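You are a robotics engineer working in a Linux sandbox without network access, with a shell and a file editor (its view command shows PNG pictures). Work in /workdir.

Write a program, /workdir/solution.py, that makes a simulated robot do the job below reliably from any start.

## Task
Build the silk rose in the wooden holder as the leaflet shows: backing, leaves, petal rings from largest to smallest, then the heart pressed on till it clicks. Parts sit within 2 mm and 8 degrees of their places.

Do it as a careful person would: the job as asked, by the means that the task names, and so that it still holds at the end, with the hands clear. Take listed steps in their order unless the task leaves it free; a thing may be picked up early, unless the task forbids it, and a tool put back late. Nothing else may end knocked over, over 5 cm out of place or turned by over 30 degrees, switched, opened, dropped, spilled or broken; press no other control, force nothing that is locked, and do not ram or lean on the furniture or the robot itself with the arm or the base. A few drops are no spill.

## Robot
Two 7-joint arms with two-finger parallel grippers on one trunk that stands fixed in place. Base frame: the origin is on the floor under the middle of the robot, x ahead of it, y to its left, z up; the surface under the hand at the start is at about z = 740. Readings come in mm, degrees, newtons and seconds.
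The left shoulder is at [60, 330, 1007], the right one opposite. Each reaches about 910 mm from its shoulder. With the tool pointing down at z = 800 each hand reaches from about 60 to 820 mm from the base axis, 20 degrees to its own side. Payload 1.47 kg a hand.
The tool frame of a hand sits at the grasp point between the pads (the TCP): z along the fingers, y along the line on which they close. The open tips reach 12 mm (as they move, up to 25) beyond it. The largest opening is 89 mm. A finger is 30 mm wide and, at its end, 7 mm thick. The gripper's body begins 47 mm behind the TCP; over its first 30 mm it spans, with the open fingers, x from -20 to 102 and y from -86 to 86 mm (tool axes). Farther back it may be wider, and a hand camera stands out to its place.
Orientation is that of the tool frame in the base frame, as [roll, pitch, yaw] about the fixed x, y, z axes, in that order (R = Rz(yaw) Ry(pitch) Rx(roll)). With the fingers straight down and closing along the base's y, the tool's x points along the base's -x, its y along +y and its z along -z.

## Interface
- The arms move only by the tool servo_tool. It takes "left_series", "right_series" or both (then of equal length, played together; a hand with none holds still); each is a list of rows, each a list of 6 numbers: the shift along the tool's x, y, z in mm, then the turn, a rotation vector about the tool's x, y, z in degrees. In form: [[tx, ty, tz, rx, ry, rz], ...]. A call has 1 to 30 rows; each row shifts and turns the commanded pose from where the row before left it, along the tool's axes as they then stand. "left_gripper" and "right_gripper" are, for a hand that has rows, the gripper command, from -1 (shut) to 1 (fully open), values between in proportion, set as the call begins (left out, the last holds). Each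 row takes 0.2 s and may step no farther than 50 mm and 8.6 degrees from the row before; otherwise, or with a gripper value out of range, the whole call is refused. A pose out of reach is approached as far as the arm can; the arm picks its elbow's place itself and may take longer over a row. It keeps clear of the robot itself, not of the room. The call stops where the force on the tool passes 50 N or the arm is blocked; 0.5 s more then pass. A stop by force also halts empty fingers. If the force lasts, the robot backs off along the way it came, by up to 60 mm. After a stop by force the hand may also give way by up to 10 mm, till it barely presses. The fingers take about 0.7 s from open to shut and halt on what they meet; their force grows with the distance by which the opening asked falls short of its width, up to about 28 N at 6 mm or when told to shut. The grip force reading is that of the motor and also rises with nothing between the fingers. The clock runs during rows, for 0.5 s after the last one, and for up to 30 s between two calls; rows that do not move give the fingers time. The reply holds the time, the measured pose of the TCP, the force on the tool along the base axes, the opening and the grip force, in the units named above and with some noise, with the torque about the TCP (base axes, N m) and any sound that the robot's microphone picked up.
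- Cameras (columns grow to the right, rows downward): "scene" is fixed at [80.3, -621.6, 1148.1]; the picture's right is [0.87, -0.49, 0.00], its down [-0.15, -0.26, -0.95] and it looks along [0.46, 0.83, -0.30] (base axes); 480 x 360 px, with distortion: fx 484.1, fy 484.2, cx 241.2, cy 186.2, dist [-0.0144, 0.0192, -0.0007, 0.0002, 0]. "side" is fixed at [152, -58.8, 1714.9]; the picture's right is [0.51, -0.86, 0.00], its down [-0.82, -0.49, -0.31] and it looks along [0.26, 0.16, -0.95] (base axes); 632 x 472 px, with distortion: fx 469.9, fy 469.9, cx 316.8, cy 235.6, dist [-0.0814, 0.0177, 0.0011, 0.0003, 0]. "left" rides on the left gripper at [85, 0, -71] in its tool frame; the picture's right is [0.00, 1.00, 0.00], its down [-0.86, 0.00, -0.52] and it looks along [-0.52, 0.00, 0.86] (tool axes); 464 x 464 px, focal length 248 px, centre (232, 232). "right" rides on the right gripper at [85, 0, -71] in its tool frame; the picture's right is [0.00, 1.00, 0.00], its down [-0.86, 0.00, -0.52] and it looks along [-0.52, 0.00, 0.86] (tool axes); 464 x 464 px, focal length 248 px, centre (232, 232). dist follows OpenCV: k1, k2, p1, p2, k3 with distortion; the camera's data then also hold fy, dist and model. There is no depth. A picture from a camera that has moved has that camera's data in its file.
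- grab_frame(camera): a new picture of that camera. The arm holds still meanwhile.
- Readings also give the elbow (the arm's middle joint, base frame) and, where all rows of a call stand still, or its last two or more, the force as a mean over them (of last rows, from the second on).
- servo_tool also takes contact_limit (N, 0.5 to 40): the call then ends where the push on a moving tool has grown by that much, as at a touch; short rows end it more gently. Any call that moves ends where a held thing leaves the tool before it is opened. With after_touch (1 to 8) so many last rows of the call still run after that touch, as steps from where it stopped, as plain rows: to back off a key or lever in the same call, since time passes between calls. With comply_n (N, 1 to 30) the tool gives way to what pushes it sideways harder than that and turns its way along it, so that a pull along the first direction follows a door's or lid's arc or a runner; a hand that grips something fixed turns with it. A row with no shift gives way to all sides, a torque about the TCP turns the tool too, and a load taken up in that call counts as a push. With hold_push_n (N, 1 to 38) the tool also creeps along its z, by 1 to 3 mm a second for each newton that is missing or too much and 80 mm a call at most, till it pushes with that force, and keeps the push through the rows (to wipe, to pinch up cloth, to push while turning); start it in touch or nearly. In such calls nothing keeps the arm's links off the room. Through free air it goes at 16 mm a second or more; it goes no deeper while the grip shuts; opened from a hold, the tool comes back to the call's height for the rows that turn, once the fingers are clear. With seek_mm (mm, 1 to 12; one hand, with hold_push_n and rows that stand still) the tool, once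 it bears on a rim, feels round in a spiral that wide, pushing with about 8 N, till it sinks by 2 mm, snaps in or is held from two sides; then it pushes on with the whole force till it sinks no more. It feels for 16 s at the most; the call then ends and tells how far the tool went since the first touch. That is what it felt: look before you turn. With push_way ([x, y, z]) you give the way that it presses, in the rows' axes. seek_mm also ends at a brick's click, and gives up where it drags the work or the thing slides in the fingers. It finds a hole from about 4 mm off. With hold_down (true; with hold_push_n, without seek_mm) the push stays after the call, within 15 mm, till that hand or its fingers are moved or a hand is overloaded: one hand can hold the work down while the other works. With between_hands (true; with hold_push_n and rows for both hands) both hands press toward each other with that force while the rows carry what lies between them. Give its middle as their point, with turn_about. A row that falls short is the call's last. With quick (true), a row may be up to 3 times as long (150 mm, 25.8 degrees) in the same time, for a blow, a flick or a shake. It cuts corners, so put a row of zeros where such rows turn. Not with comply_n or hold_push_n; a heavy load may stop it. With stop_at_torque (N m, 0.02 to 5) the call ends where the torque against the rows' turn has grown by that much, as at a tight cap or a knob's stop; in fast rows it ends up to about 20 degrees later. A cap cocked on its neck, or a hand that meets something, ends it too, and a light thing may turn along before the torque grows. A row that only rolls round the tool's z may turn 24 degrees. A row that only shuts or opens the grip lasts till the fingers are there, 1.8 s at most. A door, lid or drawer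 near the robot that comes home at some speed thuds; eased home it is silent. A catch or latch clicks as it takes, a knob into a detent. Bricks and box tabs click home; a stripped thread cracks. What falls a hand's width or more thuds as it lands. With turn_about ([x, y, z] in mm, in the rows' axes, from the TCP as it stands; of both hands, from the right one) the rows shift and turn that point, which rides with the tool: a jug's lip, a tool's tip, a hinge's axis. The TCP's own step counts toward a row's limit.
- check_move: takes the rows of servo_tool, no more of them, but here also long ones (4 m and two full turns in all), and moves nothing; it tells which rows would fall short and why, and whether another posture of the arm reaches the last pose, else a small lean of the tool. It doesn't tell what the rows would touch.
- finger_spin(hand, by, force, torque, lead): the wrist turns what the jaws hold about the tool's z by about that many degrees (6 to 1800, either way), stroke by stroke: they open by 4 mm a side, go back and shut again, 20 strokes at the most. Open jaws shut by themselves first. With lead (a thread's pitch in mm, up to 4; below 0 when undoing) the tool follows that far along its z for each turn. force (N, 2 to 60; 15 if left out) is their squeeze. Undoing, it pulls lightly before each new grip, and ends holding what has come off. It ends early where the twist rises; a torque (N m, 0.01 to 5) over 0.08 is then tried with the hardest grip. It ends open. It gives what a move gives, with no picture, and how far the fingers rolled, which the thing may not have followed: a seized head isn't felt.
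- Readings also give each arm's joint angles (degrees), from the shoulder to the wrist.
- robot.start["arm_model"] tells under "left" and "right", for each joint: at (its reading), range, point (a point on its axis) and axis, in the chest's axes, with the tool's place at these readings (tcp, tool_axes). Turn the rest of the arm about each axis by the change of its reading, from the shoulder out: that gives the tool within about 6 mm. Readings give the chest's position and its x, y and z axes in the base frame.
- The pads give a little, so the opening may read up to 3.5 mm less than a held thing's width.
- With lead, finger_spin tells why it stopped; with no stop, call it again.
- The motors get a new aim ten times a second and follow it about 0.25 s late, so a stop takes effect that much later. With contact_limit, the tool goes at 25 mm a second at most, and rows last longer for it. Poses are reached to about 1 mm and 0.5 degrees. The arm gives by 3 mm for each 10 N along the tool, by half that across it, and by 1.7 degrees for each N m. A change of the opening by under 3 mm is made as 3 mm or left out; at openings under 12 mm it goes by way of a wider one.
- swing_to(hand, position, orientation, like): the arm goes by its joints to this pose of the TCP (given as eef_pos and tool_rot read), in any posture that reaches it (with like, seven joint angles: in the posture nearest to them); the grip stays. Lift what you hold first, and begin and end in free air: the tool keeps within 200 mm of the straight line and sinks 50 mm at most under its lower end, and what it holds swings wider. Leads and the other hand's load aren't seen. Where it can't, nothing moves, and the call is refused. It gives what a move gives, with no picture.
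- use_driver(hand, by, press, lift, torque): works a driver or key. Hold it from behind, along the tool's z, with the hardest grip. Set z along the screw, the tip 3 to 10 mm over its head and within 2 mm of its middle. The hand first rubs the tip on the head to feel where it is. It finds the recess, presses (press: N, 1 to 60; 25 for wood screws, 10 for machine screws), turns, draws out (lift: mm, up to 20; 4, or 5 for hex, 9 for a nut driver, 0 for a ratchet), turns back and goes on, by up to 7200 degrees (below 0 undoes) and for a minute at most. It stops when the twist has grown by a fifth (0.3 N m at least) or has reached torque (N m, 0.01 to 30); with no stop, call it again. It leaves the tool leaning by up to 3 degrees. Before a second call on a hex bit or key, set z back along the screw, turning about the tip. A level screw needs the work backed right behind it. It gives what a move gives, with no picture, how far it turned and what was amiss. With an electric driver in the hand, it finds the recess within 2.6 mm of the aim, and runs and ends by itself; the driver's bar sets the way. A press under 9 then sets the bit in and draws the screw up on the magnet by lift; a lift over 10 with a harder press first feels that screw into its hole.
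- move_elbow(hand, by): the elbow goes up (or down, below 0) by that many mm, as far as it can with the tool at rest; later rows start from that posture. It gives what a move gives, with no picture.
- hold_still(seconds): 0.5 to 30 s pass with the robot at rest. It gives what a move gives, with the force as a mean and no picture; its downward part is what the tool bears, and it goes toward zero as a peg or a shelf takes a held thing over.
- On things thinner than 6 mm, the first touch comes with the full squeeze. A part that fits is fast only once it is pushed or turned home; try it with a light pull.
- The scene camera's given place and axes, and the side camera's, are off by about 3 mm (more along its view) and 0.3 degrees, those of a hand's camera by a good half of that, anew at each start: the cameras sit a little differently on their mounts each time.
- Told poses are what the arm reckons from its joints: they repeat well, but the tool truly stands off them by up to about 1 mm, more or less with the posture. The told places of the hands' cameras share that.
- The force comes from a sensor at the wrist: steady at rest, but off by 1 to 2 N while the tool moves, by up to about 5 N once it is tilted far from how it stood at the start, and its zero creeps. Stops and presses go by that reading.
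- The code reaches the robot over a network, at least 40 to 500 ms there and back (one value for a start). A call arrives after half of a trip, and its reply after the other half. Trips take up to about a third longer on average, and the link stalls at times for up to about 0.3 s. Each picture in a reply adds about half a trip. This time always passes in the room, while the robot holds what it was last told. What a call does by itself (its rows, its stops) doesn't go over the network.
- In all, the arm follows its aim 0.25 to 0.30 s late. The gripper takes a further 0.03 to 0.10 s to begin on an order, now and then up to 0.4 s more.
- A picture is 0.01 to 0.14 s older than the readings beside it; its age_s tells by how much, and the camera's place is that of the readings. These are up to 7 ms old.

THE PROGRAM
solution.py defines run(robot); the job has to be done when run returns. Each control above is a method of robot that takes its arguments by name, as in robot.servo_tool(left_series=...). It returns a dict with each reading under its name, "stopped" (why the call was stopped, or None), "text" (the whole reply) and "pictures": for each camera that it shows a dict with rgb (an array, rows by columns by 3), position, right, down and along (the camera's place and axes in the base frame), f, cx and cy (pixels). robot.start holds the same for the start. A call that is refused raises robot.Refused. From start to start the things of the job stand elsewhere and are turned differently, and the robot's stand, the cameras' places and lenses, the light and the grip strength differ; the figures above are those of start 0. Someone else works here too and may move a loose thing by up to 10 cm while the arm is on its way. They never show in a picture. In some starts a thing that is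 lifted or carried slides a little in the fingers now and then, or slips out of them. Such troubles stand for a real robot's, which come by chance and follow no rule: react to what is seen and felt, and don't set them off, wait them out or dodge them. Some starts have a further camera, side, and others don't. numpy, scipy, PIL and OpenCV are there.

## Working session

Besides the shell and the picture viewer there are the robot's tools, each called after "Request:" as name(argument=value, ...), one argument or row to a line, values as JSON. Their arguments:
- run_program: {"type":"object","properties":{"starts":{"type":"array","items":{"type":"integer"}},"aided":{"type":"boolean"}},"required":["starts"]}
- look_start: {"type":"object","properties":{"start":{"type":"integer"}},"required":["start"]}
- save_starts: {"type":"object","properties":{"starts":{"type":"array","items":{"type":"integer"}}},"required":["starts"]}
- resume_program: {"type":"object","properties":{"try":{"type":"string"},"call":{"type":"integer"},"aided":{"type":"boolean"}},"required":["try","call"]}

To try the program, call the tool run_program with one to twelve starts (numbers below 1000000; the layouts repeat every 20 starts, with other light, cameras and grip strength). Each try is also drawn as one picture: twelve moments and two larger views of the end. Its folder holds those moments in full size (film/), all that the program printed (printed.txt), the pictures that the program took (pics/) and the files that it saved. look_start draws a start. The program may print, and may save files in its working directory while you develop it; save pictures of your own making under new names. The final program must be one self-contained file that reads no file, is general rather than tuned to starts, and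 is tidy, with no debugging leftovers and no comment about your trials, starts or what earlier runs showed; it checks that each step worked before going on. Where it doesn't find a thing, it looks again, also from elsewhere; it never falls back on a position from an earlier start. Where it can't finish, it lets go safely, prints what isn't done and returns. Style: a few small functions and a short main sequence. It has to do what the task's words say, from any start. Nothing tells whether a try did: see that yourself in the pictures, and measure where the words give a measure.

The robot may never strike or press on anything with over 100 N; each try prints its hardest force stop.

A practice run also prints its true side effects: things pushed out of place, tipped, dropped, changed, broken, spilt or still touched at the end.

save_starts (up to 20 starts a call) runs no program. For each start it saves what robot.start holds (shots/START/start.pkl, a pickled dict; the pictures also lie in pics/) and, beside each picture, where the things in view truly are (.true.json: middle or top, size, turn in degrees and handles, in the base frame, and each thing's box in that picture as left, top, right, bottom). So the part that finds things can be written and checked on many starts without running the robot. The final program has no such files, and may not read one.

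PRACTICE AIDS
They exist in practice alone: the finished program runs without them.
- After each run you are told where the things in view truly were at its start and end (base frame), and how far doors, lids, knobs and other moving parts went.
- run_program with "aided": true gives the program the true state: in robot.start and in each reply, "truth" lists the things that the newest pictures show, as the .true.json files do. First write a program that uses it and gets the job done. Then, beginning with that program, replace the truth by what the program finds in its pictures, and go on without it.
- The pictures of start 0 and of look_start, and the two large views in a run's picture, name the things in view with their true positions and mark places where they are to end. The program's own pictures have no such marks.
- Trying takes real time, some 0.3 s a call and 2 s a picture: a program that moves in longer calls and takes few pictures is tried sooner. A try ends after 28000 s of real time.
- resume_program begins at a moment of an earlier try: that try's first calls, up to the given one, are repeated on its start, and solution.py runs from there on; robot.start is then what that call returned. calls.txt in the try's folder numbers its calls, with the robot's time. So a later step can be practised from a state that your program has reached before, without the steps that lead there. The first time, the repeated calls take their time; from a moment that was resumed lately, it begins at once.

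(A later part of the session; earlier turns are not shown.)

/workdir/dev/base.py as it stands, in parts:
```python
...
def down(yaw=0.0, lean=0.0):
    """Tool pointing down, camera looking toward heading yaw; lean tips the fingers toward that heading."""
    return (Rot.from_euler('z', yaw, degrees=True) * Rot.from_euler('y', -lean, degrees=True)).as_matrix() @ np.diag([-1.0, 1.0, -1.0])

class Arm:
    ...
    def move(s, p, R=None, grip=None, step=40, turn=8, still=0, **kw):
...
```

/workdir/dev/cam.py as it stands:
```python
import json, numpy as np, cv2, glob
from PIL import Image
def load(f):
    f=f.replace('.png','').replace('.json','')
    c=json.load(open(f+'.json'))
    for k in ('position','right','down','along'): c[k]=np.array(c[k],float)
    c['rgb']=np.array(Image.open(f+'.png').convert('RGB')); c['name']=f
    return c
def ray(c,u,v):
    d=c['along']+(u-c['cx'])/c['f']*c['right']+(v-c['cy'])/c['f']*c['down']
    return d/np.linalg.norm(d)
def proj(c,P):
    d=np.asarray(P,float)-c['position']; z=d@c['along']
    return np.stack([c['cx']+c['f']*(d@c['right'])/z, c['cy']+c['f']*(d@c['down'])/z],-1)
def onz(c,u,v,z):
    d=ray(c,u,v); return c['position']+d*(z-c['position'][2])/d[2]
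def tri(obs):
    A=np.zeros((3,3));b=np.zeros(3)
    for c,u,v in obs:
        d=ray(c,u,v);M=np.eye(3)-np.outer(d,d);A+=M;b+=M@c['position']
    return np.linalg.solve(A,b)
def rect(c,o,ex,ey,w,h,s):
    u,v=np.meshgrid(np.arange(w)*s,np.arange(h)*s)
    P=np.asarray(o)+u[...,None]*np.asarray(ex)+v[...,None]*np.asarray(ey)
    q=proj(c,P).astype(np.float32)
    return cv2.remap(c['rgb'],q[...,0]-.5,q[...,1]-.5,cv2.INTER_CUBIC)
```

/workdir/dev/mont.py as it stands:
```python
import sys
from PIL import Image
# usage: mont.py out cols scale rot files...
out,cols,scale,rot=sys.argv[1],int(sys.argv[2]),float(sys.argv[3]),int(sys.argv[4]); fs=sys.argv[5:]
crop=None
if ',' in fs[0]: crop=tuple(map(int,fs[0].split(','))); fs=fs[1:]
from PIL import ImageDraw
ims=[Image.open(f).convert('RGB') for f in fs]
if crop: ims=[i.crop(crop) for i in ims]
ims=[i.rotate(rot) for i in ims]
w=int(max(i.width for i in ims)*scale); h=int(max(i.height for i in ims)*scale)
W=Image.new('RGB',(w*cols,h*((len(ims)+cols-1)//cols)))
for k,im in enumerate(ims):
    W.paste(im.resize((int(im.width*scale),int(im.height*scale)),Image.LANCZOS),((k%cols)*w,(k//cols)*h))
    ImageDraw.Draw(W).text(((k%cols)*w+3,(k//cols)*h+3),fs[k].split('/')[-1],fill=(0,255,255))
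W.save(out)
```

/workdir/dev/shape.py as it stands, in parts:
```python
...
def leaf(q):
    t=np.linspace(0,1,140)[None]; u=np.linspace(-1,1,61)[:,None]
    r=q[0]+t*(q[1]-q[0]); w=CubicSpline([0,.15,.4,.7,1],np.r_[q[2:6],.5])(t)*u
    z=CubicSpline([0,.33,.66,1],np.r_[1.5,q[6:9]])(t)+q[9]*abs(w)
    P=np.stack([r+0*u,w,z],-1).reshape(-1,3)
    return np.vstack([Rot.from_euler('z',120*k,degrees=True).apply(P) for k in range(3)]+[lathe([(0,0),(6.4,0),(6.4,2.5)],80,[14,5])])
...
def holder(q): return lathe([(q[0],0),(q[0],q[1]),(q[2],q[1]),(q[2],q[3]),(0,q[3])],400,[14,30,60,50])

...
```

View /workdir/v/a.jpg

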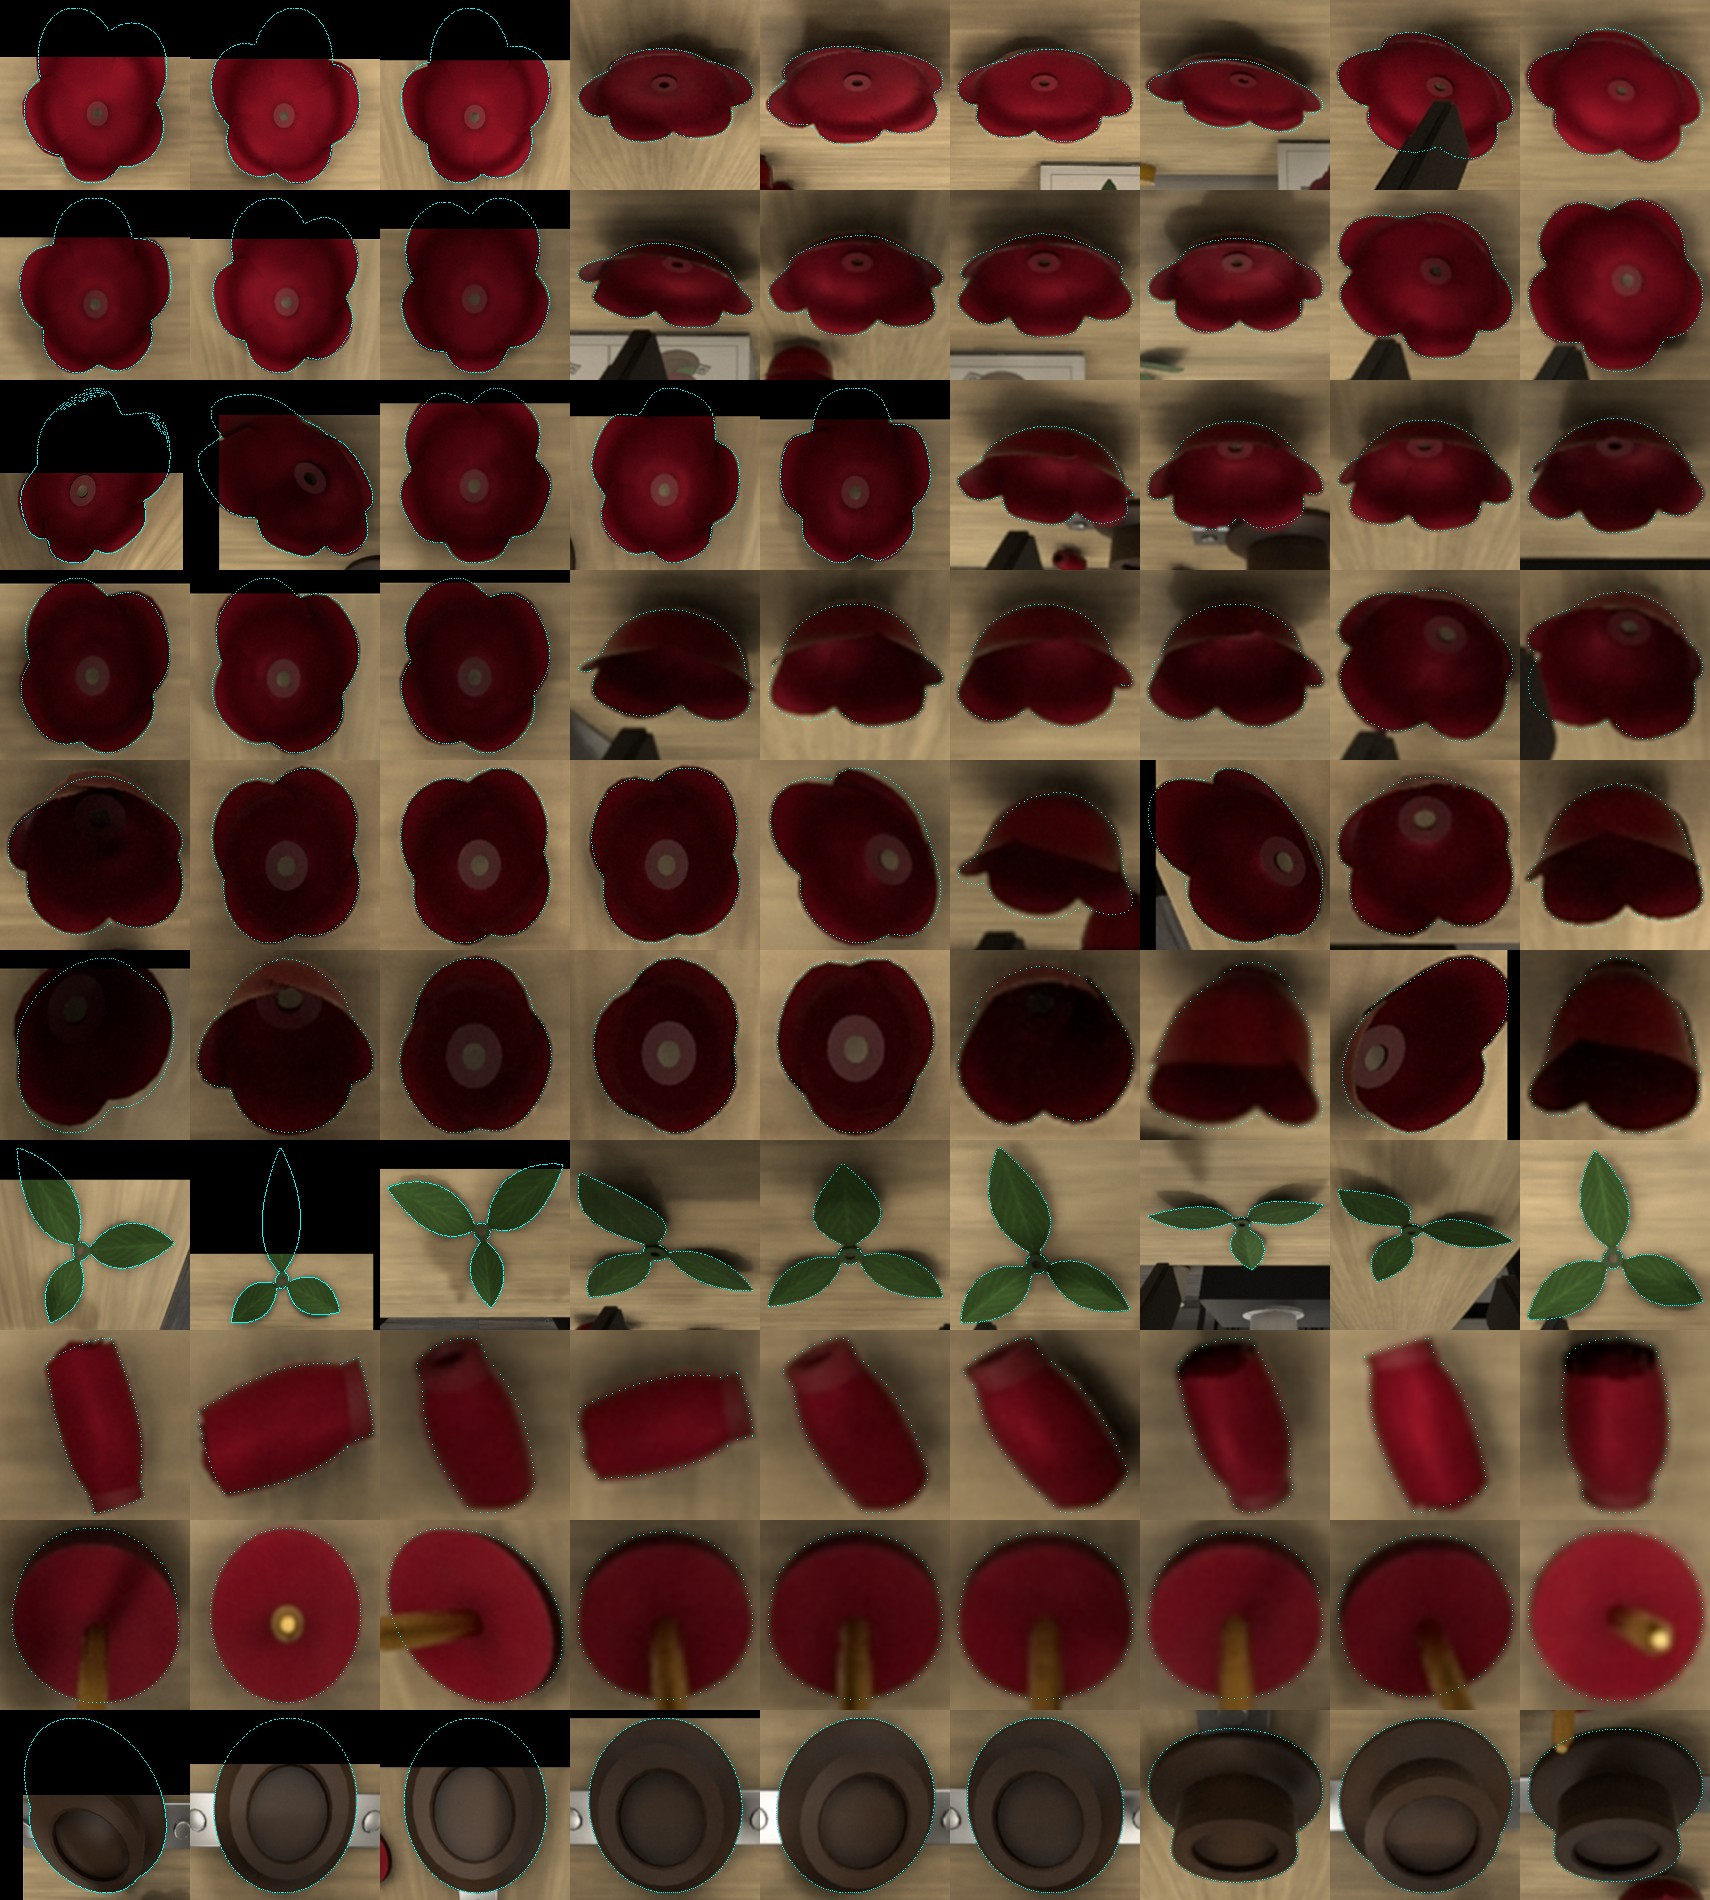

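```bash
cd /workdir; cat >> dev/base.py <<'EOF'
def reach(w): return 55*np.sqrt(1-((w/2-8.985)/55)**2)-30.04
def tr(r,n):
    for t in r.get('truth',[]):
        if t['name'].startswith(n+' ') or t['name'].endswith(n): return (t['centre'],t['yaw'],t['tilt'],t['foot_top_z'])
EOF
sed -i 's/^        print(s.side, .t., r/        if r["stopped"] or abs(err).max()>2 or VERB: print(s.side, "t", r/; 1a VERB=False' dev/base.py
cat dev/base.py > solution.py; cat >> solution.py <<'EOF'
def run(robot):
    L, Rr = Arm(robot,'left'), Arm(robot,'right')
    Rr.move([400,-400,1000], down())
    def test(A,n,xy,head,w,tipz):
        R=down(head); z=740+tipz+reach(w)
        A.move([*xy,830],R,grip=min(89,w+14)); A.move([*xy,z],R,contact_limit=6)
        r=A.move(A.p,R,grip=0,still=4); o=A.opening; F=A.F
        A.move([*xy,z+40],R,step=15); o2=A.opening
        r=robot.grab_frame(camera=A.side); print(n,'head',head,'tipz',tipz,'open',o,o2,A.r[A.side+'_finger_force'],'F',F,tr(r,n))
        A.move([*xy,z+.5],R,step=15); A.move(A.p,R,grip=min(89,w+14),still=3); A.move([*xy,830],R)
        r=robot.grab_frame(camera=A.side); print('   after',tr(r,n))
    test(L,'backing',[580.9,114.5],90,4.5,12)
    a=np.radians(65.9); test(L,'leaf',[389.5+32*np.cos(a),373.3+32*np.sin(a)],65.9,28,2)
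    test(L,'large',[540.5,283.7],3.35+90-36,71,10)
    test(L,'smallish',[578.7,389.8],122.46-45,50,16)
    test(L,'smallish',[578.7,389.8],122.46-90,52,16)
    test(L,'medium',[427.7,68.6],40.29+90-108,61,13)
    L.move([400,400,950],down(30))
    test(Rr,'largest',[517.8,-104.4],97.98-90-36,82,7)
    test(Rr,'small',[347.3,-30.5],54.63-45,41,17)
    test(Rr,'small',[347.3,-30.5],54.63-90,43,17)
    test(Rr,'smallest',[414,-25.5],63.62-90,31,17)
EOF
```

```text
(no output)
```

Request:
run_program(
  starts=[0],
  aided=true,
)

```text
start 0: the program ran to its end; ended at 146 s after 92 calls; force stops 0; side effects: none; picture: runs/005_start0/film.png
truly, at the start (base frame, mm): brooch backing middle [581.0, 116.0, 760.0], turned -103.0 degrees; leaf collar middle [398.0, 362.0, 747.0], turned 36.0 degrees; largest petal ring middle [517.0, -104.0, 750.0], turned -103.0 degrees; large petal ring middle [540.0, 285.0, 752.0], turned 175.0 degrees; medium petal ring middle [428.0, 69.0, 753.0], turned 155.0 degrees; smallish petal ring middle [578.0, 391.0, 754.0], turned 70.0 degrees; small petal ring middle [348.0, -31.0, 754.0], turned -145.0 degrees; smallest petal ring middle [414.0, -26.0, 753.0], turned -165.0 degrees; rose heart middle [580.0, 34.0, 750.0], turned 18.0 degrees; leaflet middle [736.0, 99.0, 873.0], turned -91.0 degrees
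truly, at the end (base frame, mm): brooch backing middle [581.0, 115.0, 760.0], turned -103.0 degrees; leaf collar middle [398.0, 361.0, 747.0], turned 35.0 degrees; largest petal ring middle [517.0, -103.0, 750.0], turned -102.0 degrees; large petal ring middle [543.0, 285.0, 752.0], turned 176.0 degrees; medium petal ring middle [429.0, 69.0, 753.0], turned 155.0 degrees; smallish petal ring middle [579.0, 390.0, 754.0], turned 66.0 degrees; small petal ring middle [347.0, -31.0, 754.0], turned -145.0 degrees; smallest petal ring middle [415.0, -26.0, 753.0], turned -165.0 degrees; rose heart middle [580.0, 34.0, 750.0], turned 18.0 degrees; leaflet middle [736.0, 99.0, 873.0], turned -91.0 degrees; brown stock box middle [762.0, 550.0, 769.0], turned -91.0 degrees
backing head 90 tipz 12 open 4.7 4.7 26.1 F [-0.1 -0.3  0. ] ([581.0, 115.0, 799.0], -103.0, 0, [779.0, 819.0])
   after ([581.0, 115.0, 760.0], -103.0, 0, [740.0, 780.0])
leaf head 65.9 tipz 2 open 28.9 28.9 28.2 F [0.2 0.2 0.1] ([398.0, 361.0, 788.0], 35.0, 0, [780.0, 796.0])
   after ([398.0, 361.0, 747.0], 35.0, 0, [740.0, 755.0])
large head 57.349999999999994 tipz 10 open 73.3 73.3 27.1 F [-0.3  0.5  2.5] ([542.0, 285.0, 790.0], 175.0, 1, [777.0, 803.0])
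   after ([543.0, 285.0, 752.0], 176.0, 0, [740.0, 763.0])
smallish head 77.46 tipz 16 open 50.4 50.4 27.5 F [ 0.  -0.1 -0.1] ([579.0, 391.0, 794.0], 65.0, 1, [780.0, 809.0])
   after ([578.0, 390.0, 754.0], 66.0, 0, [740.0, 768.0])
smallish head 32.459999999999994 tipz 16 open 54.9 54.9 27.4 F [-0.1 -0.2  0.4] ([578.0, 391.0, 794.0], 66.0, 1, [779.0, 808.0])
   after ([579.0, 390.0, 754.0], 66.0, 0, [740.0, 768.0])
medium head 22.289999999999992 tipz 13 open 61.6 61.6 27.4 F [0.2 0.2 0.6] ([430.0, 69.0, 792.0], 155.0, 1, [778.0, 806.0])
   after ([429.0, 69.0, 753.0], 155.0, 0, [740.0, 766.0])
largest head -28.019999999999996 tipz 7 open 84.0 84.0 28.3 F [0.  0.7 2.4] ([517.0, -103.0, 788.0], -102.0, 1, [778.0, 798.0])
   after ([517.0, -103.0, 750.0], -102.0, 0, [740.0, 759.0])
small head 9.630000000000003 tipz 17 open 40.0 40.0 28.0 F [-0.4 -0.3 -0.1] ([347.0, -31.0, 794.0], -145.0, 0, [780.0, 808.0])
   after ([347.0, -30.0, 754.0], -145.0, 0, [740.0, 768.0])
small head -35.37 tipz 17 open 44.5 44.5 27.6 F [-0.3 -0.1 -0.3] ([346.0, -30.0, 794.0], -145.0, 1, [780.0, 808.0])
   after ([347.0, -31.0, 754.0], -145.0, 0, [740.0, 768.0])
smallest head -26.380000000000003 tipz 17 open 31.7 31.7 27.1 F [-0.4  0.3 -0.1] ([414.0, -27.0, 794.0], -165.0, 0, [780.0, 807.0])
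   after ([415.0, -26.0, 753.0], -165.0, 0, [740.0, 767.0])
```

```bash
cd /workdir; python3 dev/mont.py v/a.jpg 5 1.1 0 82,70,382,370 $(ls runs/005_start0/pics/*t.png | tail -n +3 | sed -n '1~2p')
```

```text
(no output)
```

View /workdir/v/a.jpg

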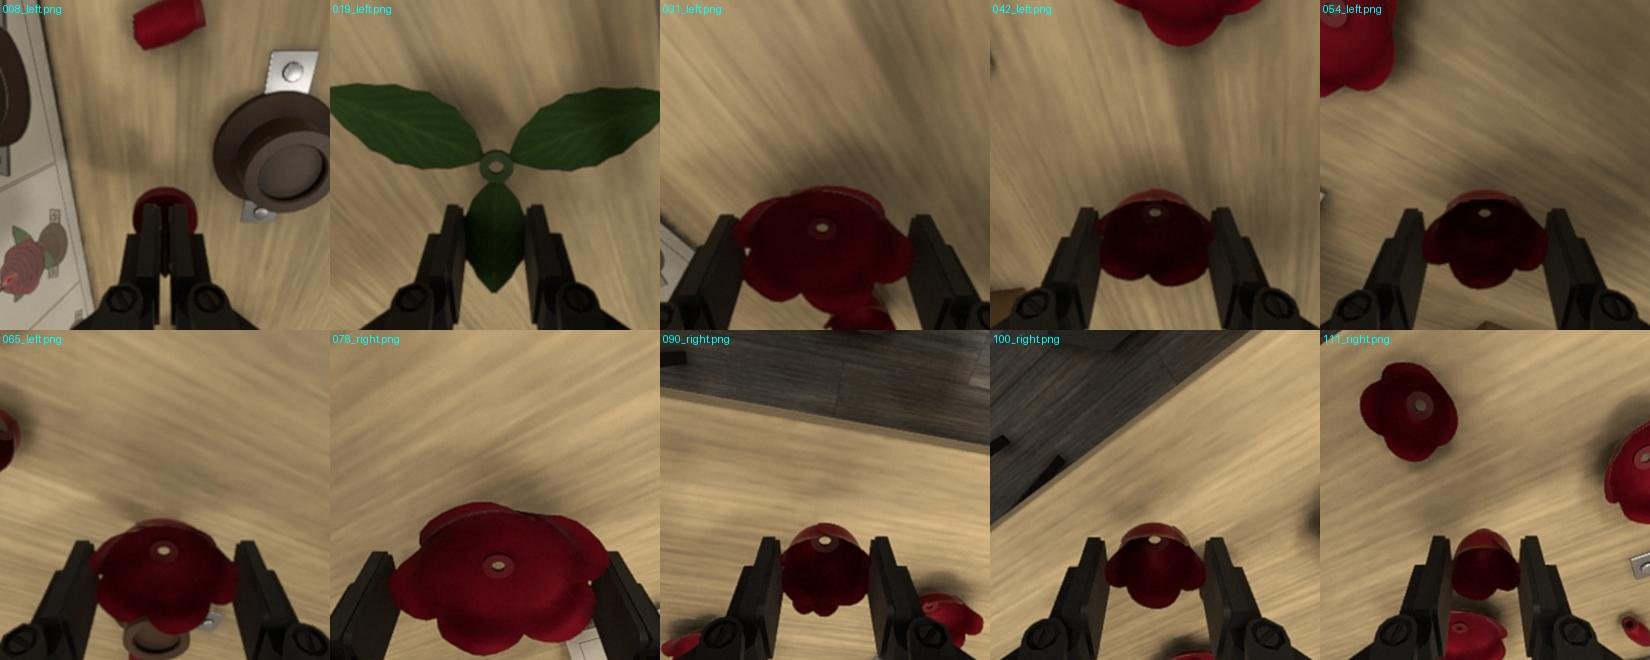

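```bash
cd /workdir; mkdir -p src; cat > src/a_shapes.py <<'EOF'
"""Builds the silk rose in its wooden holder.

Things are located by fitting the outlines of their known shapes to the hand cameras'
pictures. Poses are 4 x 4 matrices; units are mm, degrees and newtons.
"""
from dataclasses import dataclass

import cv2
import numpy as np
from numpy.linalg import inv, norm
from scipy.interpolate import CubicSpline
from scipy.spatial import cKDTree
from scipy.spatial.transform import Rotation

TABLE = 740.0
WOOD = np.array([160.0, 137.0, 100.0])  # pictures are balanced to give the table this colour
CAMERA = np.array([85.0, 0.0, -71.0])   # in the tool frame
WIDE = 89.0                             # largest opening
GRAIN = 0.6                             # spacing of a shape's points
RECESS = 25.0                           # floor of the holder's recess, over the table
POST = 39.5                             # tip of the post, over the backing's underside


class Retry(Exception):
    """A step did not work out."""


# ---------------------------------------------------------------- geometry

def shift(x=0.0, y=0.0, z=0.0):
    pose = np.eye(4)
    pose[:3, 3] = x, y, z
    return pose


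def turn(x=0.0, y=0.0, z=0.0):
    pose = np.eye(4)
    pose[:3, :3] = Rotation.from_rotvec([x, y, z], degrees=True).as_matrix()
    return pose


def rotvec(pose):
    return Rotation.from_matrix(pose[:3, :3]).as_rotvec(degrees=True)


def apply(pose, points):
    return np.asarray(points) @ pose[:3, :3].T + pose[:3, 3]


def placed(pose, position):
    """The same orientation at another position."""
    return shift(*(position - pose[:3, 3])) @ pose


def tilt(pose):
    return np.degrees(np.arccos(np.clip(pose[2, 2], -1, 1)))


def bearing(vector):
    return np.degrees(np.arctan2(vector[1], vector[0]))


def pointing(heading, lean=0.0):
    """Fingers down and camera facing the heading; lean tips the fingers toward the heading."""
    return turn(z=heading) @ turn(y=180 - lean)


# ---------------------------------------------------------------- the kit

def span(a, b, length):
    return np.linspace(a, b, int(length / GRAIN) + 2)


def polar(r, angle, z):
    return np.stack(np.broadcast_arrays(r * np.cos(angle), r * np.sin(angle), z), -1)


def lathe(*profile):
    """Points on the surface of revolution through the (radius, height) corners."""
    corners = np.array(profile, float)
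    return np.vstack([polar(r, span(0, 2 * np.pi, 2 * np.pi * r), z)
                      for a, b in zip(corners, corners[1:]) for r, z in span(a, b, norm(b - a))])


def round_hub(blade, fold):
    blades = [apply(turn(z=360 * k / fold), blade) for k in range(fold)]
    return np.vstack(blades + [lathe((0, 0), (6.4, 0), (6.4, 2.5))])


def petals(fold, radii, heights, rounding):
    """A cup of petals from its profile; rounding shortens and curls a petal toward its sides."""
    profile = CubicSpline([0, 0.35, 0.6, 0.8, 1], np.c_[[6, *radii], [1.5, *heights]])
    rows = []
    for t in span(0, 1, radii[-1] + heights[-1]):
        u = span(-1, 1, 8 * profile(t)[0] / fold)
        s = t * (1 - rounding[0] * u ** 2 - rounding[1] * u ** 4)
        r, z = profile(s).T
        rows.append(polar(r * (1 - rounding[2] * u ** 2 * s), u * np.pi / fold, z))
    return round_hub(np.vstack(rows), fold)


def leaves():
    width = CubicSpline([0, 0.15, 0.4, 0.7, 1], [2.0, 9.6, 14.8, 11.8, 0.5])
    height = CubicSpline([0, 0.33, 0.66, 1], [1.5, 10.4, 15.0, 13.5])
    return round_hub([(7 + 57 * t, y, height(t) - 0.44 * abs(y))
                      for t in span(0, 1, 62) for y in span(-width(t), width(t), 2.2 * width(t))], 3)


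@dataclass(eq=False)
class Part:
    """A thing's frame lies in the middle of its underside, with x along a petal or leaf."""
    name: str
    colour: str
    points: np.ndarray
    seat: float = 0.0   # height of its place over the floor of the recess
    grip: float = 0.0   # how far over its underside the fingertips end
    fold: int = 1       # number of petals or leaves
    phase: float = 0.0  # their bearing in the leaflet, from the holder's back

    @property
    def radius(self):
        return norm(self.points[:, :2], axis=1).max()

    @property
    def middle(self):
        return np.array([0, 0, self.points[:, 2].max() / 2])


def ring(name, seat, grip, fold, phase, *shape):
    return Part(name + " petal ring", "red", petals(fold, *shape), seat, grip, fold, phase)


HOLDER = Part("holder", "brown", lathe((35.9, 0), (35.9, 2.7), (23.7, 9), (23.7, 28.8), (0, 28.8)))
BACKING = Part("backing", "red", lathe((0, 0), (15.8, 0), (15.8, 6.6), (0, 6.6)), 0, 20)
LEAVES = Part("leaf collar", "green", leaves(), 6.5, 1.5, 3, 180)
RINGS = [
    ring("largest", 9.0, 8, 5, -33, (22.4, 32.7, 38.6, 43.5), (3.2, 10.3, 14.5, 17.9), (0.25, 0.01, 0.05)),
    ring("large", 11.5, 11, 5, 26, (20.8, 28.0, 30.7, 37.3), (5.4, 11.4, 17.3, 21.1), (0.11, 0.17, -0.07)),
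    ring("medium", 14.0, 14, 5, 11, (19.7, 25.2, 26.7, 31.5), (5.3, 14.4, 19.6, 23.7), (0.03, 0.27, -0.07)),
    ring("smallish", 16.5, 17, 4, -38, (18.1, 20.6, 21.6, 26.6), (8.2, 14.7, 20.1, 26.1), (0.06, 0.14, -0.07)),
    ring("small", 19.0, 18, 4, 20, (13.2, 16.7, 18.4, 21.6), (6.4, 13.6, 20.5, 26.8), (0.11, 0.03, 0.04)),
    ring("smallest", 21.5, 18, 3, 19, (7.8, 12.8, 13.0, 16.0), (2.4, 13.5, 19.6, 26.0), (0.04, 0.11, -0.13)),
]
HEART = Part("heart", "red", lathe((0, 0), (5.9, 0), (6.1, 4.5), (7.7, 9), (8.4, 14), (8.3, 20), (6.9, 29.5),
                                   (0, 29.5)), 24.0, 16)
KIT = [BACKING, LEAVES, *RINGS, HEART]
EOF
cat > src/b_vision.py <<'EOF'


# ---------------------------------------------------------------- seeing

@dataclass
class View:
    rgb: np.ndarray
    camera: np.ndarray  # pose whose axes are the picture's right, down and along
    f: float
    centre: np.ndarray

    def project(self, points):
        local = apply(inv(self.camera), points)
        return self.centre + self.f * local[..., :2] / np.maximum(local[..., 2:], 1)

    def on_level(self, pixels, z):
        flat = (np.atleast_2d(pixels) - self.centre) / self.f
        rays = np.c_[flat, np.ones(len(flat))] @ self.camera[:3, :3].T
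        return self.camera[:3, 3] + rays * (z - self.camera[2, 3]) / np.minimum(rays[:, 2:], -0.05)

    def shows(self, pixels, margin=3):
        return ((pixels > margin) & (pixels < np.array(self.rgb.shape[1::-1]) - 1 - margin)).all(-1)

    def sample(self, pixels):
        return cv2.remap(self.rgb, pixels.astype(np.float32), None, cv2.INTER_LINEAR)


def coloured(rgb, colour):
    r, g, b = np.moveaxis(rgb, -1, 0)
    red, yellow = (r - g) / (r + g + 10), (g - b) / (g + b + 10)
    return {"red": red > 0.3,
            "green": (red < -0.03) & (yellow > 0.1),
            "brown": (red > 0.06) & (red < 0.27) & (g > 20) & (g < 88) & (yellow < red + 0.03),
            "wood": (red > 0.02) & (red < 0.14) & (yellow > 0.09) & (yellow < 0.25) & (g > 60),
            "grey": (abs(red) < 0.1) & (yellow < 0.08) & (g > 60),
            "black": (np.maximum(r, g) < 45) & (abs(red) < 0.13) & (yellow < 0.13)}[colour]


def outline(view, points):
    """The points on a shape's outline in the picture, and the outline's outward normals there."""
    pixels = view.project(points)
    shown = view.shows(pixels, -10)
    if shown.mean() < 0.3:
        return points[:0], pixels[:0]
    points, pixels = points[shown], pixels[shown] - pixels[shown].min(0) + 8
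    cols, rows = np.round(pixels).astype(int).T
    mask = np.zeros((rows.max() + 9, cols.max() + 9), np.uint8)
    mask[rows, cols] = 1
    mask = cv2.morphologyEx(mask, cv2.MORPH_CLOSE, np.ones((3, 3)))
    border = np.vstack(cv2.findContours(mask, cv2.RETR_EXTERNAL, cv2.CHAIN_APPROX_NONE)[0])[:, 0]
    slope = np.stack(np.gradient(cv2.GaussianBlur(mask.astype(float), (0, 0), 1.8))[::-1], -1)
    normals = -slope[border[:, 1], border[:, 0]]
    normals /= norm(normals, axis=1, keepdims=True) + 1e-9
    outer = np.flatnonzero(cv2.erode(mask, np.ones((3, 3)))[rows, cols] == 0)
    return points[outer[cKDTree(pixels[outer]).query(border + 2.5 * normals)[1]]], normals


def edges(view, part, pose, reach):
    """Looks across the part's outline for its edge in the picture.

    Gives the outline's points that have one, their normals, the edge's distance in pixels,
    and the number of points that should have had one.
    """
    points, normals = outline(view, apply(pose, part.points))
    if not len(points):
        return points, normals, np.zeros(0), 0
    steps = np.arange(-reach - 2.5, reach + 2.6, 0.5)
    pixels = view.project(points)[:, None] + steps[:, None] * normals[:, None]
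    strips = view.sample(pixels)
    rise = (strips[:, 7:-3, 1] - strips[:, 3:-7, 1]) * coloured(strips[:, :-10], part.colour)
    best = np.argmax(rise / (1 + abs(steps[5:-5]) / reach), axis=1)
    green = np.take_along_axis(strips[..., 1], best[:, None] + np.arange(11), 1)
    inside, outside = green[:, :2].mean(1, keepdims=True), green[:, -2:].mean(1, keepdims=True)
    share = np.clip((outside - green) / np.maximum(outside - inside, 1), 0, 1)
    gaps = steps[best] - 0.25 + 0.5 * share.sum(1)
    shown = view.shows(pixels, 0).all(1)
    found = shown & (rise[np.arange(len(best)), best] > 15) & ((outside - inside)[:, 0] > 35)
    hidden = coloured(strips[:, -1], "black") | coloured(strips[:, -1], "brown") & (part is not HOLDER)
    return points[found], normals[found], gaps[found], np.sum(found | shown & ~hidden)


def pull(view, points, normals):
    """Pixels that each point moves along its normal for a millimetre along each base axis."""
    return np.stack([((view.project(points + axis) - view.project(points)) * normals).sum(1)
                     for axis in np.eye(3)], 1)


def match(views, part, pose):
    """The share of the part's visible outline that lies on an edge of its colour."""
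    seen = [edges(view, part, pose, 2) for view in views]
    return sum(np.exp(-(s[2] / 1.5) ** 2).sum() for s in seen) / (sum(s[3] for s in seen) + 10)


def fit(views, part, pose, freedom, reaches=(10, 8, 6, 4, 3, 2, 2)):
    """Moves the pose till its outline lies on the edges; freedom: likely shift and turn per base axis."""
    stiffness, total = 20 / np.square(freedom), np.zeros(6)
    for reach in reaches:
        pivot = apply(pose, part.middle)
        lhs, rhs = np.diag(stiffness), -stiffness * total
        for view in views:
            points, normals, gaps, _ = edges(view, part, pose, reach)
            slope = pull(view, points, normals)
            slope = np.c_[slope, np.radians(np.cross(points - pivot, slope))]
            weighted = slope.T / (1 + (2 * gaps / reach) ** 2)
            lhs, rhs = lhs + weighted @ slope, rhs + weighted @ gaps
        step = np.linalg.solve(lhs, rhs)
        pose, total = shift(*(pivot + step[:3])) @ turn(*step[3:]) @ shift(*-pivot) @ pose, total + step
    return pose


def patches(view, colour):
    """Middle and breadth of each patch of that colour that has table around it."""
    mask = cv2.morphologyEx(coloured(view.rgb, colour).astype(np.uint8), cv2.MORPH_OPEN, np.ones((3, 3)))
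    count, labels = cv2.connectedComponents(cv2.dilate(mask, np.ones((15, 15) if colour == "green" else (1, 1))))
    wood = coloured(view.rgb, "wood")
    for label in range(1, count):
        patch = (labels == label) * mask
        if patch.sum() > 60 and wood[cv2.dilate(patch, np.ones((11, 11))) > patch].mean() > 0.2:
            spots = view.on_level(np.argwhere(patch)[:, ::-1], TABLE + 12)
            yield spots.mean(0), 4 * np.sqrt(np.linalg.eigvalsh(np.cov(spots[:, :2].T))[0])


def resting(part, spot, orientation):
    """The pose in which the part, turned that way, touches the table with its middle over the spot."""
    x, y = spot[:2] - apply(orientation, part.middle)[:2]
    return shift(x, y, TABLE - apply(orientation, part.points)[:, 2].min()) @ orientation


def best_pose(views, part, spot):
    """The match and the pose of the part on the table near the spot."""
    if part is HEART:
        ways = [turn(z=z) @ turn(y=90) for z in range(0, 360, 45)]
    else:
        ways = [turn(z=z / part.fold) for z in ((0, 90, 180, 270) if part.fold > 1 else (0,))]
    poses = [fit(views, part, resting(part, spot, way), (30, 30, 1, 1, 1, 60)) for way in ways]
    return max(((match(views, part, pose), pose) for pose in poses), key=lambda pair: pair[0])


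def identify(views, parts):
    """The poses of those of the parts that the views show on the table."""
    tried, guesses, found = [], [], {}
    for colour in {part.colour for part in parts}:
        for spot, breadth in (patch for view in views for patch in patches(view, colour)):
            for part in parts:
                likely = part.colour == colour and 1.3 * part.radius < breadth < 2.4 * part.radius + 8
                if likely and not any(part is p and norm(spot - s) < 10 for p, s in tried):
                    tried.append((part, spot))
                    guesses.append((part, *best_pose(views, part, spot)))
    for part, score, pose in sorted(guesses, key=lambda guess: -guess[1]):
        taken = any(norm((apply(pose, part.middle) - apply(at, p.middle))[:2]) < 20 for p, at in found.items())
        LOG("guess", part.name, round(score, 2), pose[:3, 3].round(1), round(bearing(pose[:, 2 if part is HEART else 0])), taken, level=2)  # DEV
        if score > 0.5 and part not in found and not taken:
            found[part] = pose
            SCORES[part] = score  # DEV
    return found
EOF
cat > src/z_dev.py <<'EOF'
SCORES = {}  # DEV
LEVEL = 1  # DEV
def LOG(*a, level=1):  # DEV
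    if level <= LEVEL: print(*a)  # DEV
np.set_printoptions(suppress=True, precision=2, linewidth=200)  # DEV
EOF
cat > dev/t1.py <<'EOF'
import sys,time,json,glob,pickle
from cam import load
exec(''.join(open('../src/'+f).read() for f in ['a_shapes.py','b_vision.py','z_dev.py']))
def mk(c,gain=None):
    T=np.eye(4); T[:3]=np.c_[c['right'],c['down'],c['along'],c['position']]
    v=View(c['rgb'].astype(np.float32),T,c['f'],np.array([c['cx'],c['cy']])-.5)
    if gain is None:
        g=np.stack(np.meshgrid(np.arange(340,520,4),c['position'][1]+np.arange(-100,100,4),[740.]),-1)[:,:,0]
        gain=WOOD/np.median(v.sample(v.project(g)),(0,1))
    v.rgb=(v.rgb*gain).astype(np.float32); v.gain=gain
    return v
if __name__=='__main__':
  for i in map(int,sys.argv[1:]):
    t=time.time()
    V=[mk(load(f'../shots/{i}/pics/000_{s}')) for s in ('left','right')]
    th={}
    for f in glob.glob(f'../shots/{i}/pics/*.true.json'):
        for x in json.load(open(f))['things']: th[x['name']]=x
    F=identify(V,KIT+[HOLDER]); out=[]
    for p in KIT:
        x=[v for k,v in th.items() if k==p.name or k.endswith(' '+p.name)][0]
        if p not in F: out.append(p.name[:8]+' MISSING'); continue
        e=norm(apply(F[p],p.middle)[:2]-x['centre'][:2]); per=360/p.fold
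        dy=bearing(F[p][:,2])-x['yaw'] if p is HEART else bearing(F[p][:,0])-(x['yaw']+90+p.phase)
        out.append('%.2f/%.0f/%.0f'%(SCORES[p],e,(dy+per/2)%per-per/2 if p is not BACKING else 0))
    print(i,'%.0fs'%(time.time()-t),F[HOLDER][:2,3].round() if HOLDER in F else None,'%.2f'%SCORES.get(HOLDER,0),*out)
EOF
cd dev; OMP_NUM_THREADS=1 python3 t1.py $(seq 0 19)
```

```text
0 8s [516. 100.] 0.86 0.80/1/0 0.64/13/-0 0.87/1/0 0.86/2/0 0.87/1/-0 0.83/2/-1 0.87/1/0 0.70/0/-0 0.82/2/3
1 7s [517.  -1.] 0.92 0.84/2/0 leaf col MISSING 0.87/1/1 0.93/1/0 0.89/1/-0 0.86/1/-3 0.89/1/-1 0.71/0/2 0.83/2/0
2 9s [517.  51.] 0.60 0.88/2/0 0.79/16/-1 0.70/3/1 0.87/1/-1 0.65/1/-4 0.88/0/0 0.61/1/-5 0.76/2/-1 0.79/2/-2
3 8s [417.  51.] 0.62 0.89/2/0 leaf col MISSING 0.85/4/0 0.91/2/-0 0.72/0/-0 0.69/0/-1 0.73/1/-8 0.77/3/-2 0.83/2/-0
4 6s [418.   2.] 0.82 0.79/3/0 0.65/14/0 0.63/3/-1 large pe MISSING 0.82/3/0 0.84/0/1 0.87/2/-0 0.73/2/1 0.84/4/-1
5 9s [419. 100.] 0.81 0.74/3/0 0.79/15/0 0.81/1/1 0.82/1/-1 0.91/2/1 0.84/1/-1 0.78/2/-3 0.66/2/-2 0.83/2/-2
6 8s [418. 100.] 0.66 0.84/2/0 0.82/15/-0 0.83/2/1 0.71/3/-2 0.67/2/2 0.84/3/1 0.86/1/-1 smallest MISSING 0.81/3/-0
7 10s [517. 102.] 0.56 0.86/3/0 0.88/17/0 0.74/3/1 0.72/3/-1 0.57/4/2 0.82/1/-2 0.85/2/1 0.51/5/2 0.55/2/115
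8 8s [519. 101.] 0.76 0.86/0/0 0.74/12/0 0.76/5/1 0.90/2/1 0.77/2/-1 0.86/1/-0 0.85/1/-1 0.66/2/-6 0.86/1/1
9 8s [467.  51.] 0.72 0.71/0/0 0.75/18/0 0.67/1/1 0.84/2/0 0.69/1/-2 0.86/3/-2 0.76/2/-2 0.52/0/11 0.76/2/-1
10 10s [418. -50.] 0.69 0.83/3/0 0.79/15/-0 0.78/2/2 0.69/1/-2 0.72/2/-1 0.85/2/1 0.81/1/-4 0.71/0/0 0.79/4/-0
11 6s [514.  98.] 0.80 0.69/2/0 0.84/13/-0 0.80/4/1 0.90/4/-1 medium p MISSING 0.88/4/0 0.88/4/0 0.70/6/2 0.76/3/-3
12 9s [418. -48.] 0.75 0.76/3/0 0.71/13/0 0.61/2/0 0.85/3/-0 0.61/5/-3 0.84/1/-1 0.59/5/-3 0.62/6/20 0.52/6/-0
13 9s [518. -50.] 0.77 0.79/230/0 0.74/17/0 0.86/2/1 0.87/1/0 0.84/1/-1 0.83/1/0 0.78/0/-1 smallest MISSING 0.70/1/-1
14 4s [417.  52.] 0.70 backing MISSING leaf col MISSING 0.85/4/1 0.89/1/-0 0.84/2/-1 0.85/2/-2 small pe MISSING 0.84/2/1 heart MISSING
15 9s [519.   0.] 0.81 0.73/2/0 0.67/16/0 0.72/4/2 0.90/2/0 0.76/2/0 0.88/2/-0 0.71/5/1 smallest MISSING 0.84/6/-2
16 8s [468.  99.] 0.82 0.87/0/0 0.71/15/1 0.82/1/2 0.80/1/-0 0.89/2/-0 0.84/2/-0 0.80/1/0 0.80/1/1 0.88/3/-1
17 11s [417.  98.] 0.86 0.79/2/0 0.89/13/-0 0.80/1/1 0.91/1/0 0.90/1/-1 0.87/3/-1 0.84/3/-3 0.74/1/-6 0.80/2/-0
18 8s [468.  50.] 0.87 0.85/2/0 0.84/14/-0 0.88/2/1 0.88/2/1 0.92/1/1 0.81/1/-2 0.87/1/-4 0.66/1/1 0.86/2/-2
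19 5s [415.  -0.] 0.88 backing MISSING leaf col MISSING 0.79/2/1 0.88/2/-0 0.63/1/-5 smallish MISSING 0.84/1/0 smallest MISSING 0.82/3/-2
```

```bash
cd /workdir; cat > src/c_hand.py <<'EOF'


# ---------------------------------------------------------------- the hands

def fingertips(opening):
    """How far the fingertips reach beyond the TCP; they swing on links of 55 mm."""
    return np.sqrt(55 ** 2 - (opening / 2 - 9) ** 2) - 30


class Hand:
    def __init__(self, robot, side):
        self.robot, self.side, self.sign = robot, side, 1 if side == "left" else -1
        self.gain, self.mount = 1.0, np.zeros(3)  # corrections to the camera's colours and place
        self.read(robot.start)
        view = self.view(robot.start)
        below = [[(*self.pose[:2, 3] + (x, y), TABLE) for x in range(-40, 40, 4)] for y in range(-120, 120, 4)]
        self.gain = WOOD / np.median(view.sample(view.project(below)), axis=(0, 1))

    def read(self, reply):
        self.pose = shift(*reply[self.side + "_eef_pos"])
        self.pose[:3, :3] = Rotation.from_euler("xyz", reply[self.side + "_tool_rot"], degrees=True).as_matrix()
        self.opening, self.reply = reply[self.side + "_opening"], reply

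    def view(self, reply):
        picture = reply["pictures"][self.side]
        camera = shift(*picture["position"] + self.pose[:3, :3] @ self.mount)
        camera[:3, :3] = np.c_[picture["right"], picture["down"], picture["along"]]
        return View((picture["rgb"] * self.gain).astype(np.float32), camera, picture["f"],
                    np.array([picture["cx"], picture["cy"]]) - 0.5)

    def look(self):
        return self.view(self.robot.grab_frame(camera=self.side))

    def distance(self, position):
        return norm(position[:2] - (60, 330 * self.sign))

    def heading(self, pose):
        """Where the camera faces, counted without a jump over the range that the wrist can turn."""
        return self.sign * ((self.sign * (bearing(pose[:, 1]) - 90) + 50) % 360 - 50)

    def rows(self, start, goal, step):
        swing = self.heading(goal) - self.heading(start)
        rest, way = rotvec(inv(turn(z=swing) @ start) @ goal), (goal - start)[:3, 3]
        count = int(max(norm(way) / step, (abs(swing) + norm(rest)) / 8)) + 1
        poses = [placed(turn(z=swing * t) @ start @ turn(*rest * t), start[:3, 3] + way * t)
                 for t in np.linspace(0, 1, count + 1)]
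        return [[*d[:3, 3], *rotvec(d)] for d in inv(poses[:-1]) @ poses[1:]]

    def servo(self, rows, opening=None, **options):
        """Plays the rows; gives why they were stopped, or None."""
        if opening is not None:
            options[self.side + "_gripper"] = min(2 * float(opening) / WIDE - 1, 1)
        for first in range(0, len(rows), 30):
            series = np.array(rows[first:first + 30], float).tolist()
            self.read(self.robot.servo_tool(**{self.side + "_series": series}, **options))
            if self.reply["stopped"]:
                return self.reply["stopped"]
        return None

    def move(self, *goals, step=35, **options):
        """Goes straight from pose to pose; gives why it was stopped, or None."""
        legs = zip((self.pose, *goals), goals)
        return self.servo([row for start, goal in legs for row in self.rows(start, goal, step)], **options)

    def go(self, *goals, **options):
        """A move that has to arrive."""
        stopped = self.move(*goals, **options)
        error = inv(self.pose) @ goals[-1]
        if stopped or norm(error[:3, 3]) > 6 or norm(rotvec(error)) > 4:
            LOG("short", error[:3, 3], rotvec(error), goals[-1][:3, 3], self.heading(goals[-1]), self.reply[self.side + "_joint angles"])  # DEV
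            raise Retry(f"the {self.side} hand did not arrive: {stopped or 'out of reach'}")

    def settle(self, goal, within=0.4):
        """Goes to the pose and trims what the arm is off by sideways."""
        self.go(goal)
        for _ in range(8):
            error = inv(self.pose) @ goal
            if norm((goal - self.pose)[:2, 3]) < within and norm(rotvec(error)) < 0.7:
                break
            self.servo([0.7 * np.r_[error[:3, 3], rotvec(error)]])

    def grip(self, opening):
        self.servo(np.zeros((4, 6)), opening)
EOF
cat > src/z_dev.py <<'EOF'
SCORES = {}  # DEV
LEVEL = 1  # DEV
TRUTH = {}  # DEV
def LOG(*a, level=1):  # DEV
    if level <= LEVEL: print("[%d]" % Spy.n, *a)  # DEV
np.set_printoptions(suppress=True, precision=1, linewidth=200)  # DEV
class Spy:  # DEV
    n = 0  # DEV
    def __init__(s, r): s.r, s.start, s.Refused = r, r.start, r.Refused  # DEV
    def __getattr__(s, name):  # DEV
        def call(**kw):  # DEV
            Spy.n += 1  # DEV
            rep = getattr(s.r, name)(**kw)  # DEV
            for t in rep.get("truth") or []: TRUTH[t["name"]] = (t["centre"], t["yaw"], t["tilt"], t["foot_top_z"])  # DEV
            extra = [l for l in rep["text"].split("\n") if not l.startswith(("time", "left", "right", "chest", "taken"))]  # DEV
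            if extra or rep["stopped"]: LOG("   !", rep["stopped"] if not extra else extra)  # DEV
            return rep  # DEV
        return call  # DEV
def TR(p): return [v for k, v in TRUTH.items() if k == p.name or k.endswith(" " + p.name)]  # DEV
def PS(T): return "%s yaw %.1f tilt %.1f" % (T[:3, 3], bearing(T[:, 0]), tilt(T))  # DEV
EOF
cat > dev/e1.py <<'EOF'
def calibrate(hand, holder):
    at = holder[:3,3]; views, Rs = [], []
    for h, off in ((90, -60), (45,0), (135,0), (225,0)):
        hand.go(shift(*at[:2], TABLE+85) @ pointing(hand.sign*h) @ shift(x=off)); views.append(hand.look()); Rs.append(hand.pose[:3,:3])
    for reach in (8,6,4,3,2,2):
        A=[];b=[]
        for v,R in zip(views,Rs):
            p,n,g,_=edges(v,HOLDER,holder,reach); s=pull(v,p,n); w=1/np.hypot(1,2*g/reach)
            A.append(np.c_[s[:,:2],-s@R]*w[:,None]); b.append(g*w)
        d=np.linalg.lstsq(np.vstack(A),np.concatenate(b))[0]
        holder=shift(*d[:2])@holder; hand.mount+=d[2:]
        for v,R in zip(views,Rs): v.camera[:3,3]+=R@d[2:]
    LOG('cal',hand.side,hand.mount,PS(holder),match(views,HOLDER,holder),[fit([v],HOLDER,holder,(9,9,.01,.01,.01,.01))[:2,3] for v in views])
    return holder
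def grasp(part,T,head,along=0):
    tool=placed(pointing(head),apply(T,[0,0,part.grip]))@shift(x=-along)
    P=apply(inv(tool)@T,part.points); P=P[(abs(P[:,0])<15)&(P[:,2]<0)]
    lo,hi=(P[:,1].min(),P[:,1].max()) if len(P) else (-2,2)
    return tool@shift(y=(lo+hi)/2,z=-fingertips(hi-lo+1)),hi-lo+1
def post(view,tip):
    c=view.project(tip); g=np.stack(np.meshgrid(*[np.arange(-14,15)]*2),-1)+np.round(c); s=view.sample(g)
    w=np.clip((s[...,1]-s[...,2]-5)/15,0,1)*(s[...,0]>s[...,1]); m=(g*w[...,None]).sum((0,1))/w.sum()
    return view.on_level(m,tip[2]-4)[0]+[0,0,4],w.sum()
def run(robot):
    robot=Spy(robot); L,R=Hand(robot,'left'),Hand(robot,'right')
    park=lambda h:h.go(shift(340,h.sign*450,950)@pointing(h.sign*90))
    H={}
    park(L); H[R]=calibrate(R,shift(517,99,740)); park(R); H[L]=calibrate(L,shift(517,99,740))
    P=[(580.9,114.5,0,L,90),(389.5,373.3,65.9,L,65.9),(517.8,-104.4,98,R,-100),(540.5,283.7,3.35,L,93.35),(427.7,68.6,40.3,L,22.3),(578.7,389.8,120,L,75),(347.3,-30.5,54.6,R,-80.4),(414,-25.5,63.6,R,-86.4)]
    for part,(x,y,yaw,hand,head) in zip(KIT,P):
        park(L if hand is R else R)
        T=shift(x,y,740)@turn(z=yaw); G,w=grasp(part,T,head,32*(part is LEAVES))
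        hand.go(shift(z=90)@G,opening=w+14); hand.move(G,step=20); hand.grip(0); held=inv(hand.pose)@T; hand.go(shift(z=90)@G)
        seats=[H[hand]@shift(z=RECESS+part.seat)@turn(z=part.phase+360*k/part.fold) for k in range(part.fold)]
        seat=min(seats,key=lambda s:abs(hand.sign*hand.heading(s@inv(held))-100))
        tool=shift(z=55)@seat@inv(held); hand.go(placed(tool,np.r_[seat[:2,3],tool[2,3]])@shift(x=-85-20*(part is LEAVES)))
        v=hand.look(); Tn=fit([v],part,hand.pose@held,(4,4,2,4,4,10)); LOG(part.name,'w',w,hand.opening,'moved',PS(inv(hand.pose@held)@Tn),match([v],part,Tn),PS(Tn),TR(part))
        if part is not BACKING:
            held=inv(hand.pose)@Tn
            tip,a=post(v,apply(H[hand],[0,0,RECESS+POST])); LOG('tip',tip,a); seat[:2,3]=tip[:2]
        tool=seat@inv(held); up=8 if part is BACKING else POST-part.seat+4
        hand.go(shift(z=55)@tool); hand.settle(shift(z=up)@tool); hand.look()
        s=hand.move(shift(z=-up-3)@hand.pose,step=2,contact_limit=3); LOG('lowered',(hand.pose-tool)[:3,3],hand.reply[hand.side+'_force']); hand.look(); LOG(TR(part))
        hand.move(shift(z=1.5)@hand.pose); hand.grip(hand.opening+8); hand.go(shift(z=50)@hand.pose,step=15)
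        hand.go(hand.pose@shift(x=-40)); hand.look(); LOG('after',TR(part))
EOF
cat src/a_shapes.py src/b_vision.py src/c_hand.py src/z_dev.py dev/e1.py > solution.py
```

```text
(no output)
```

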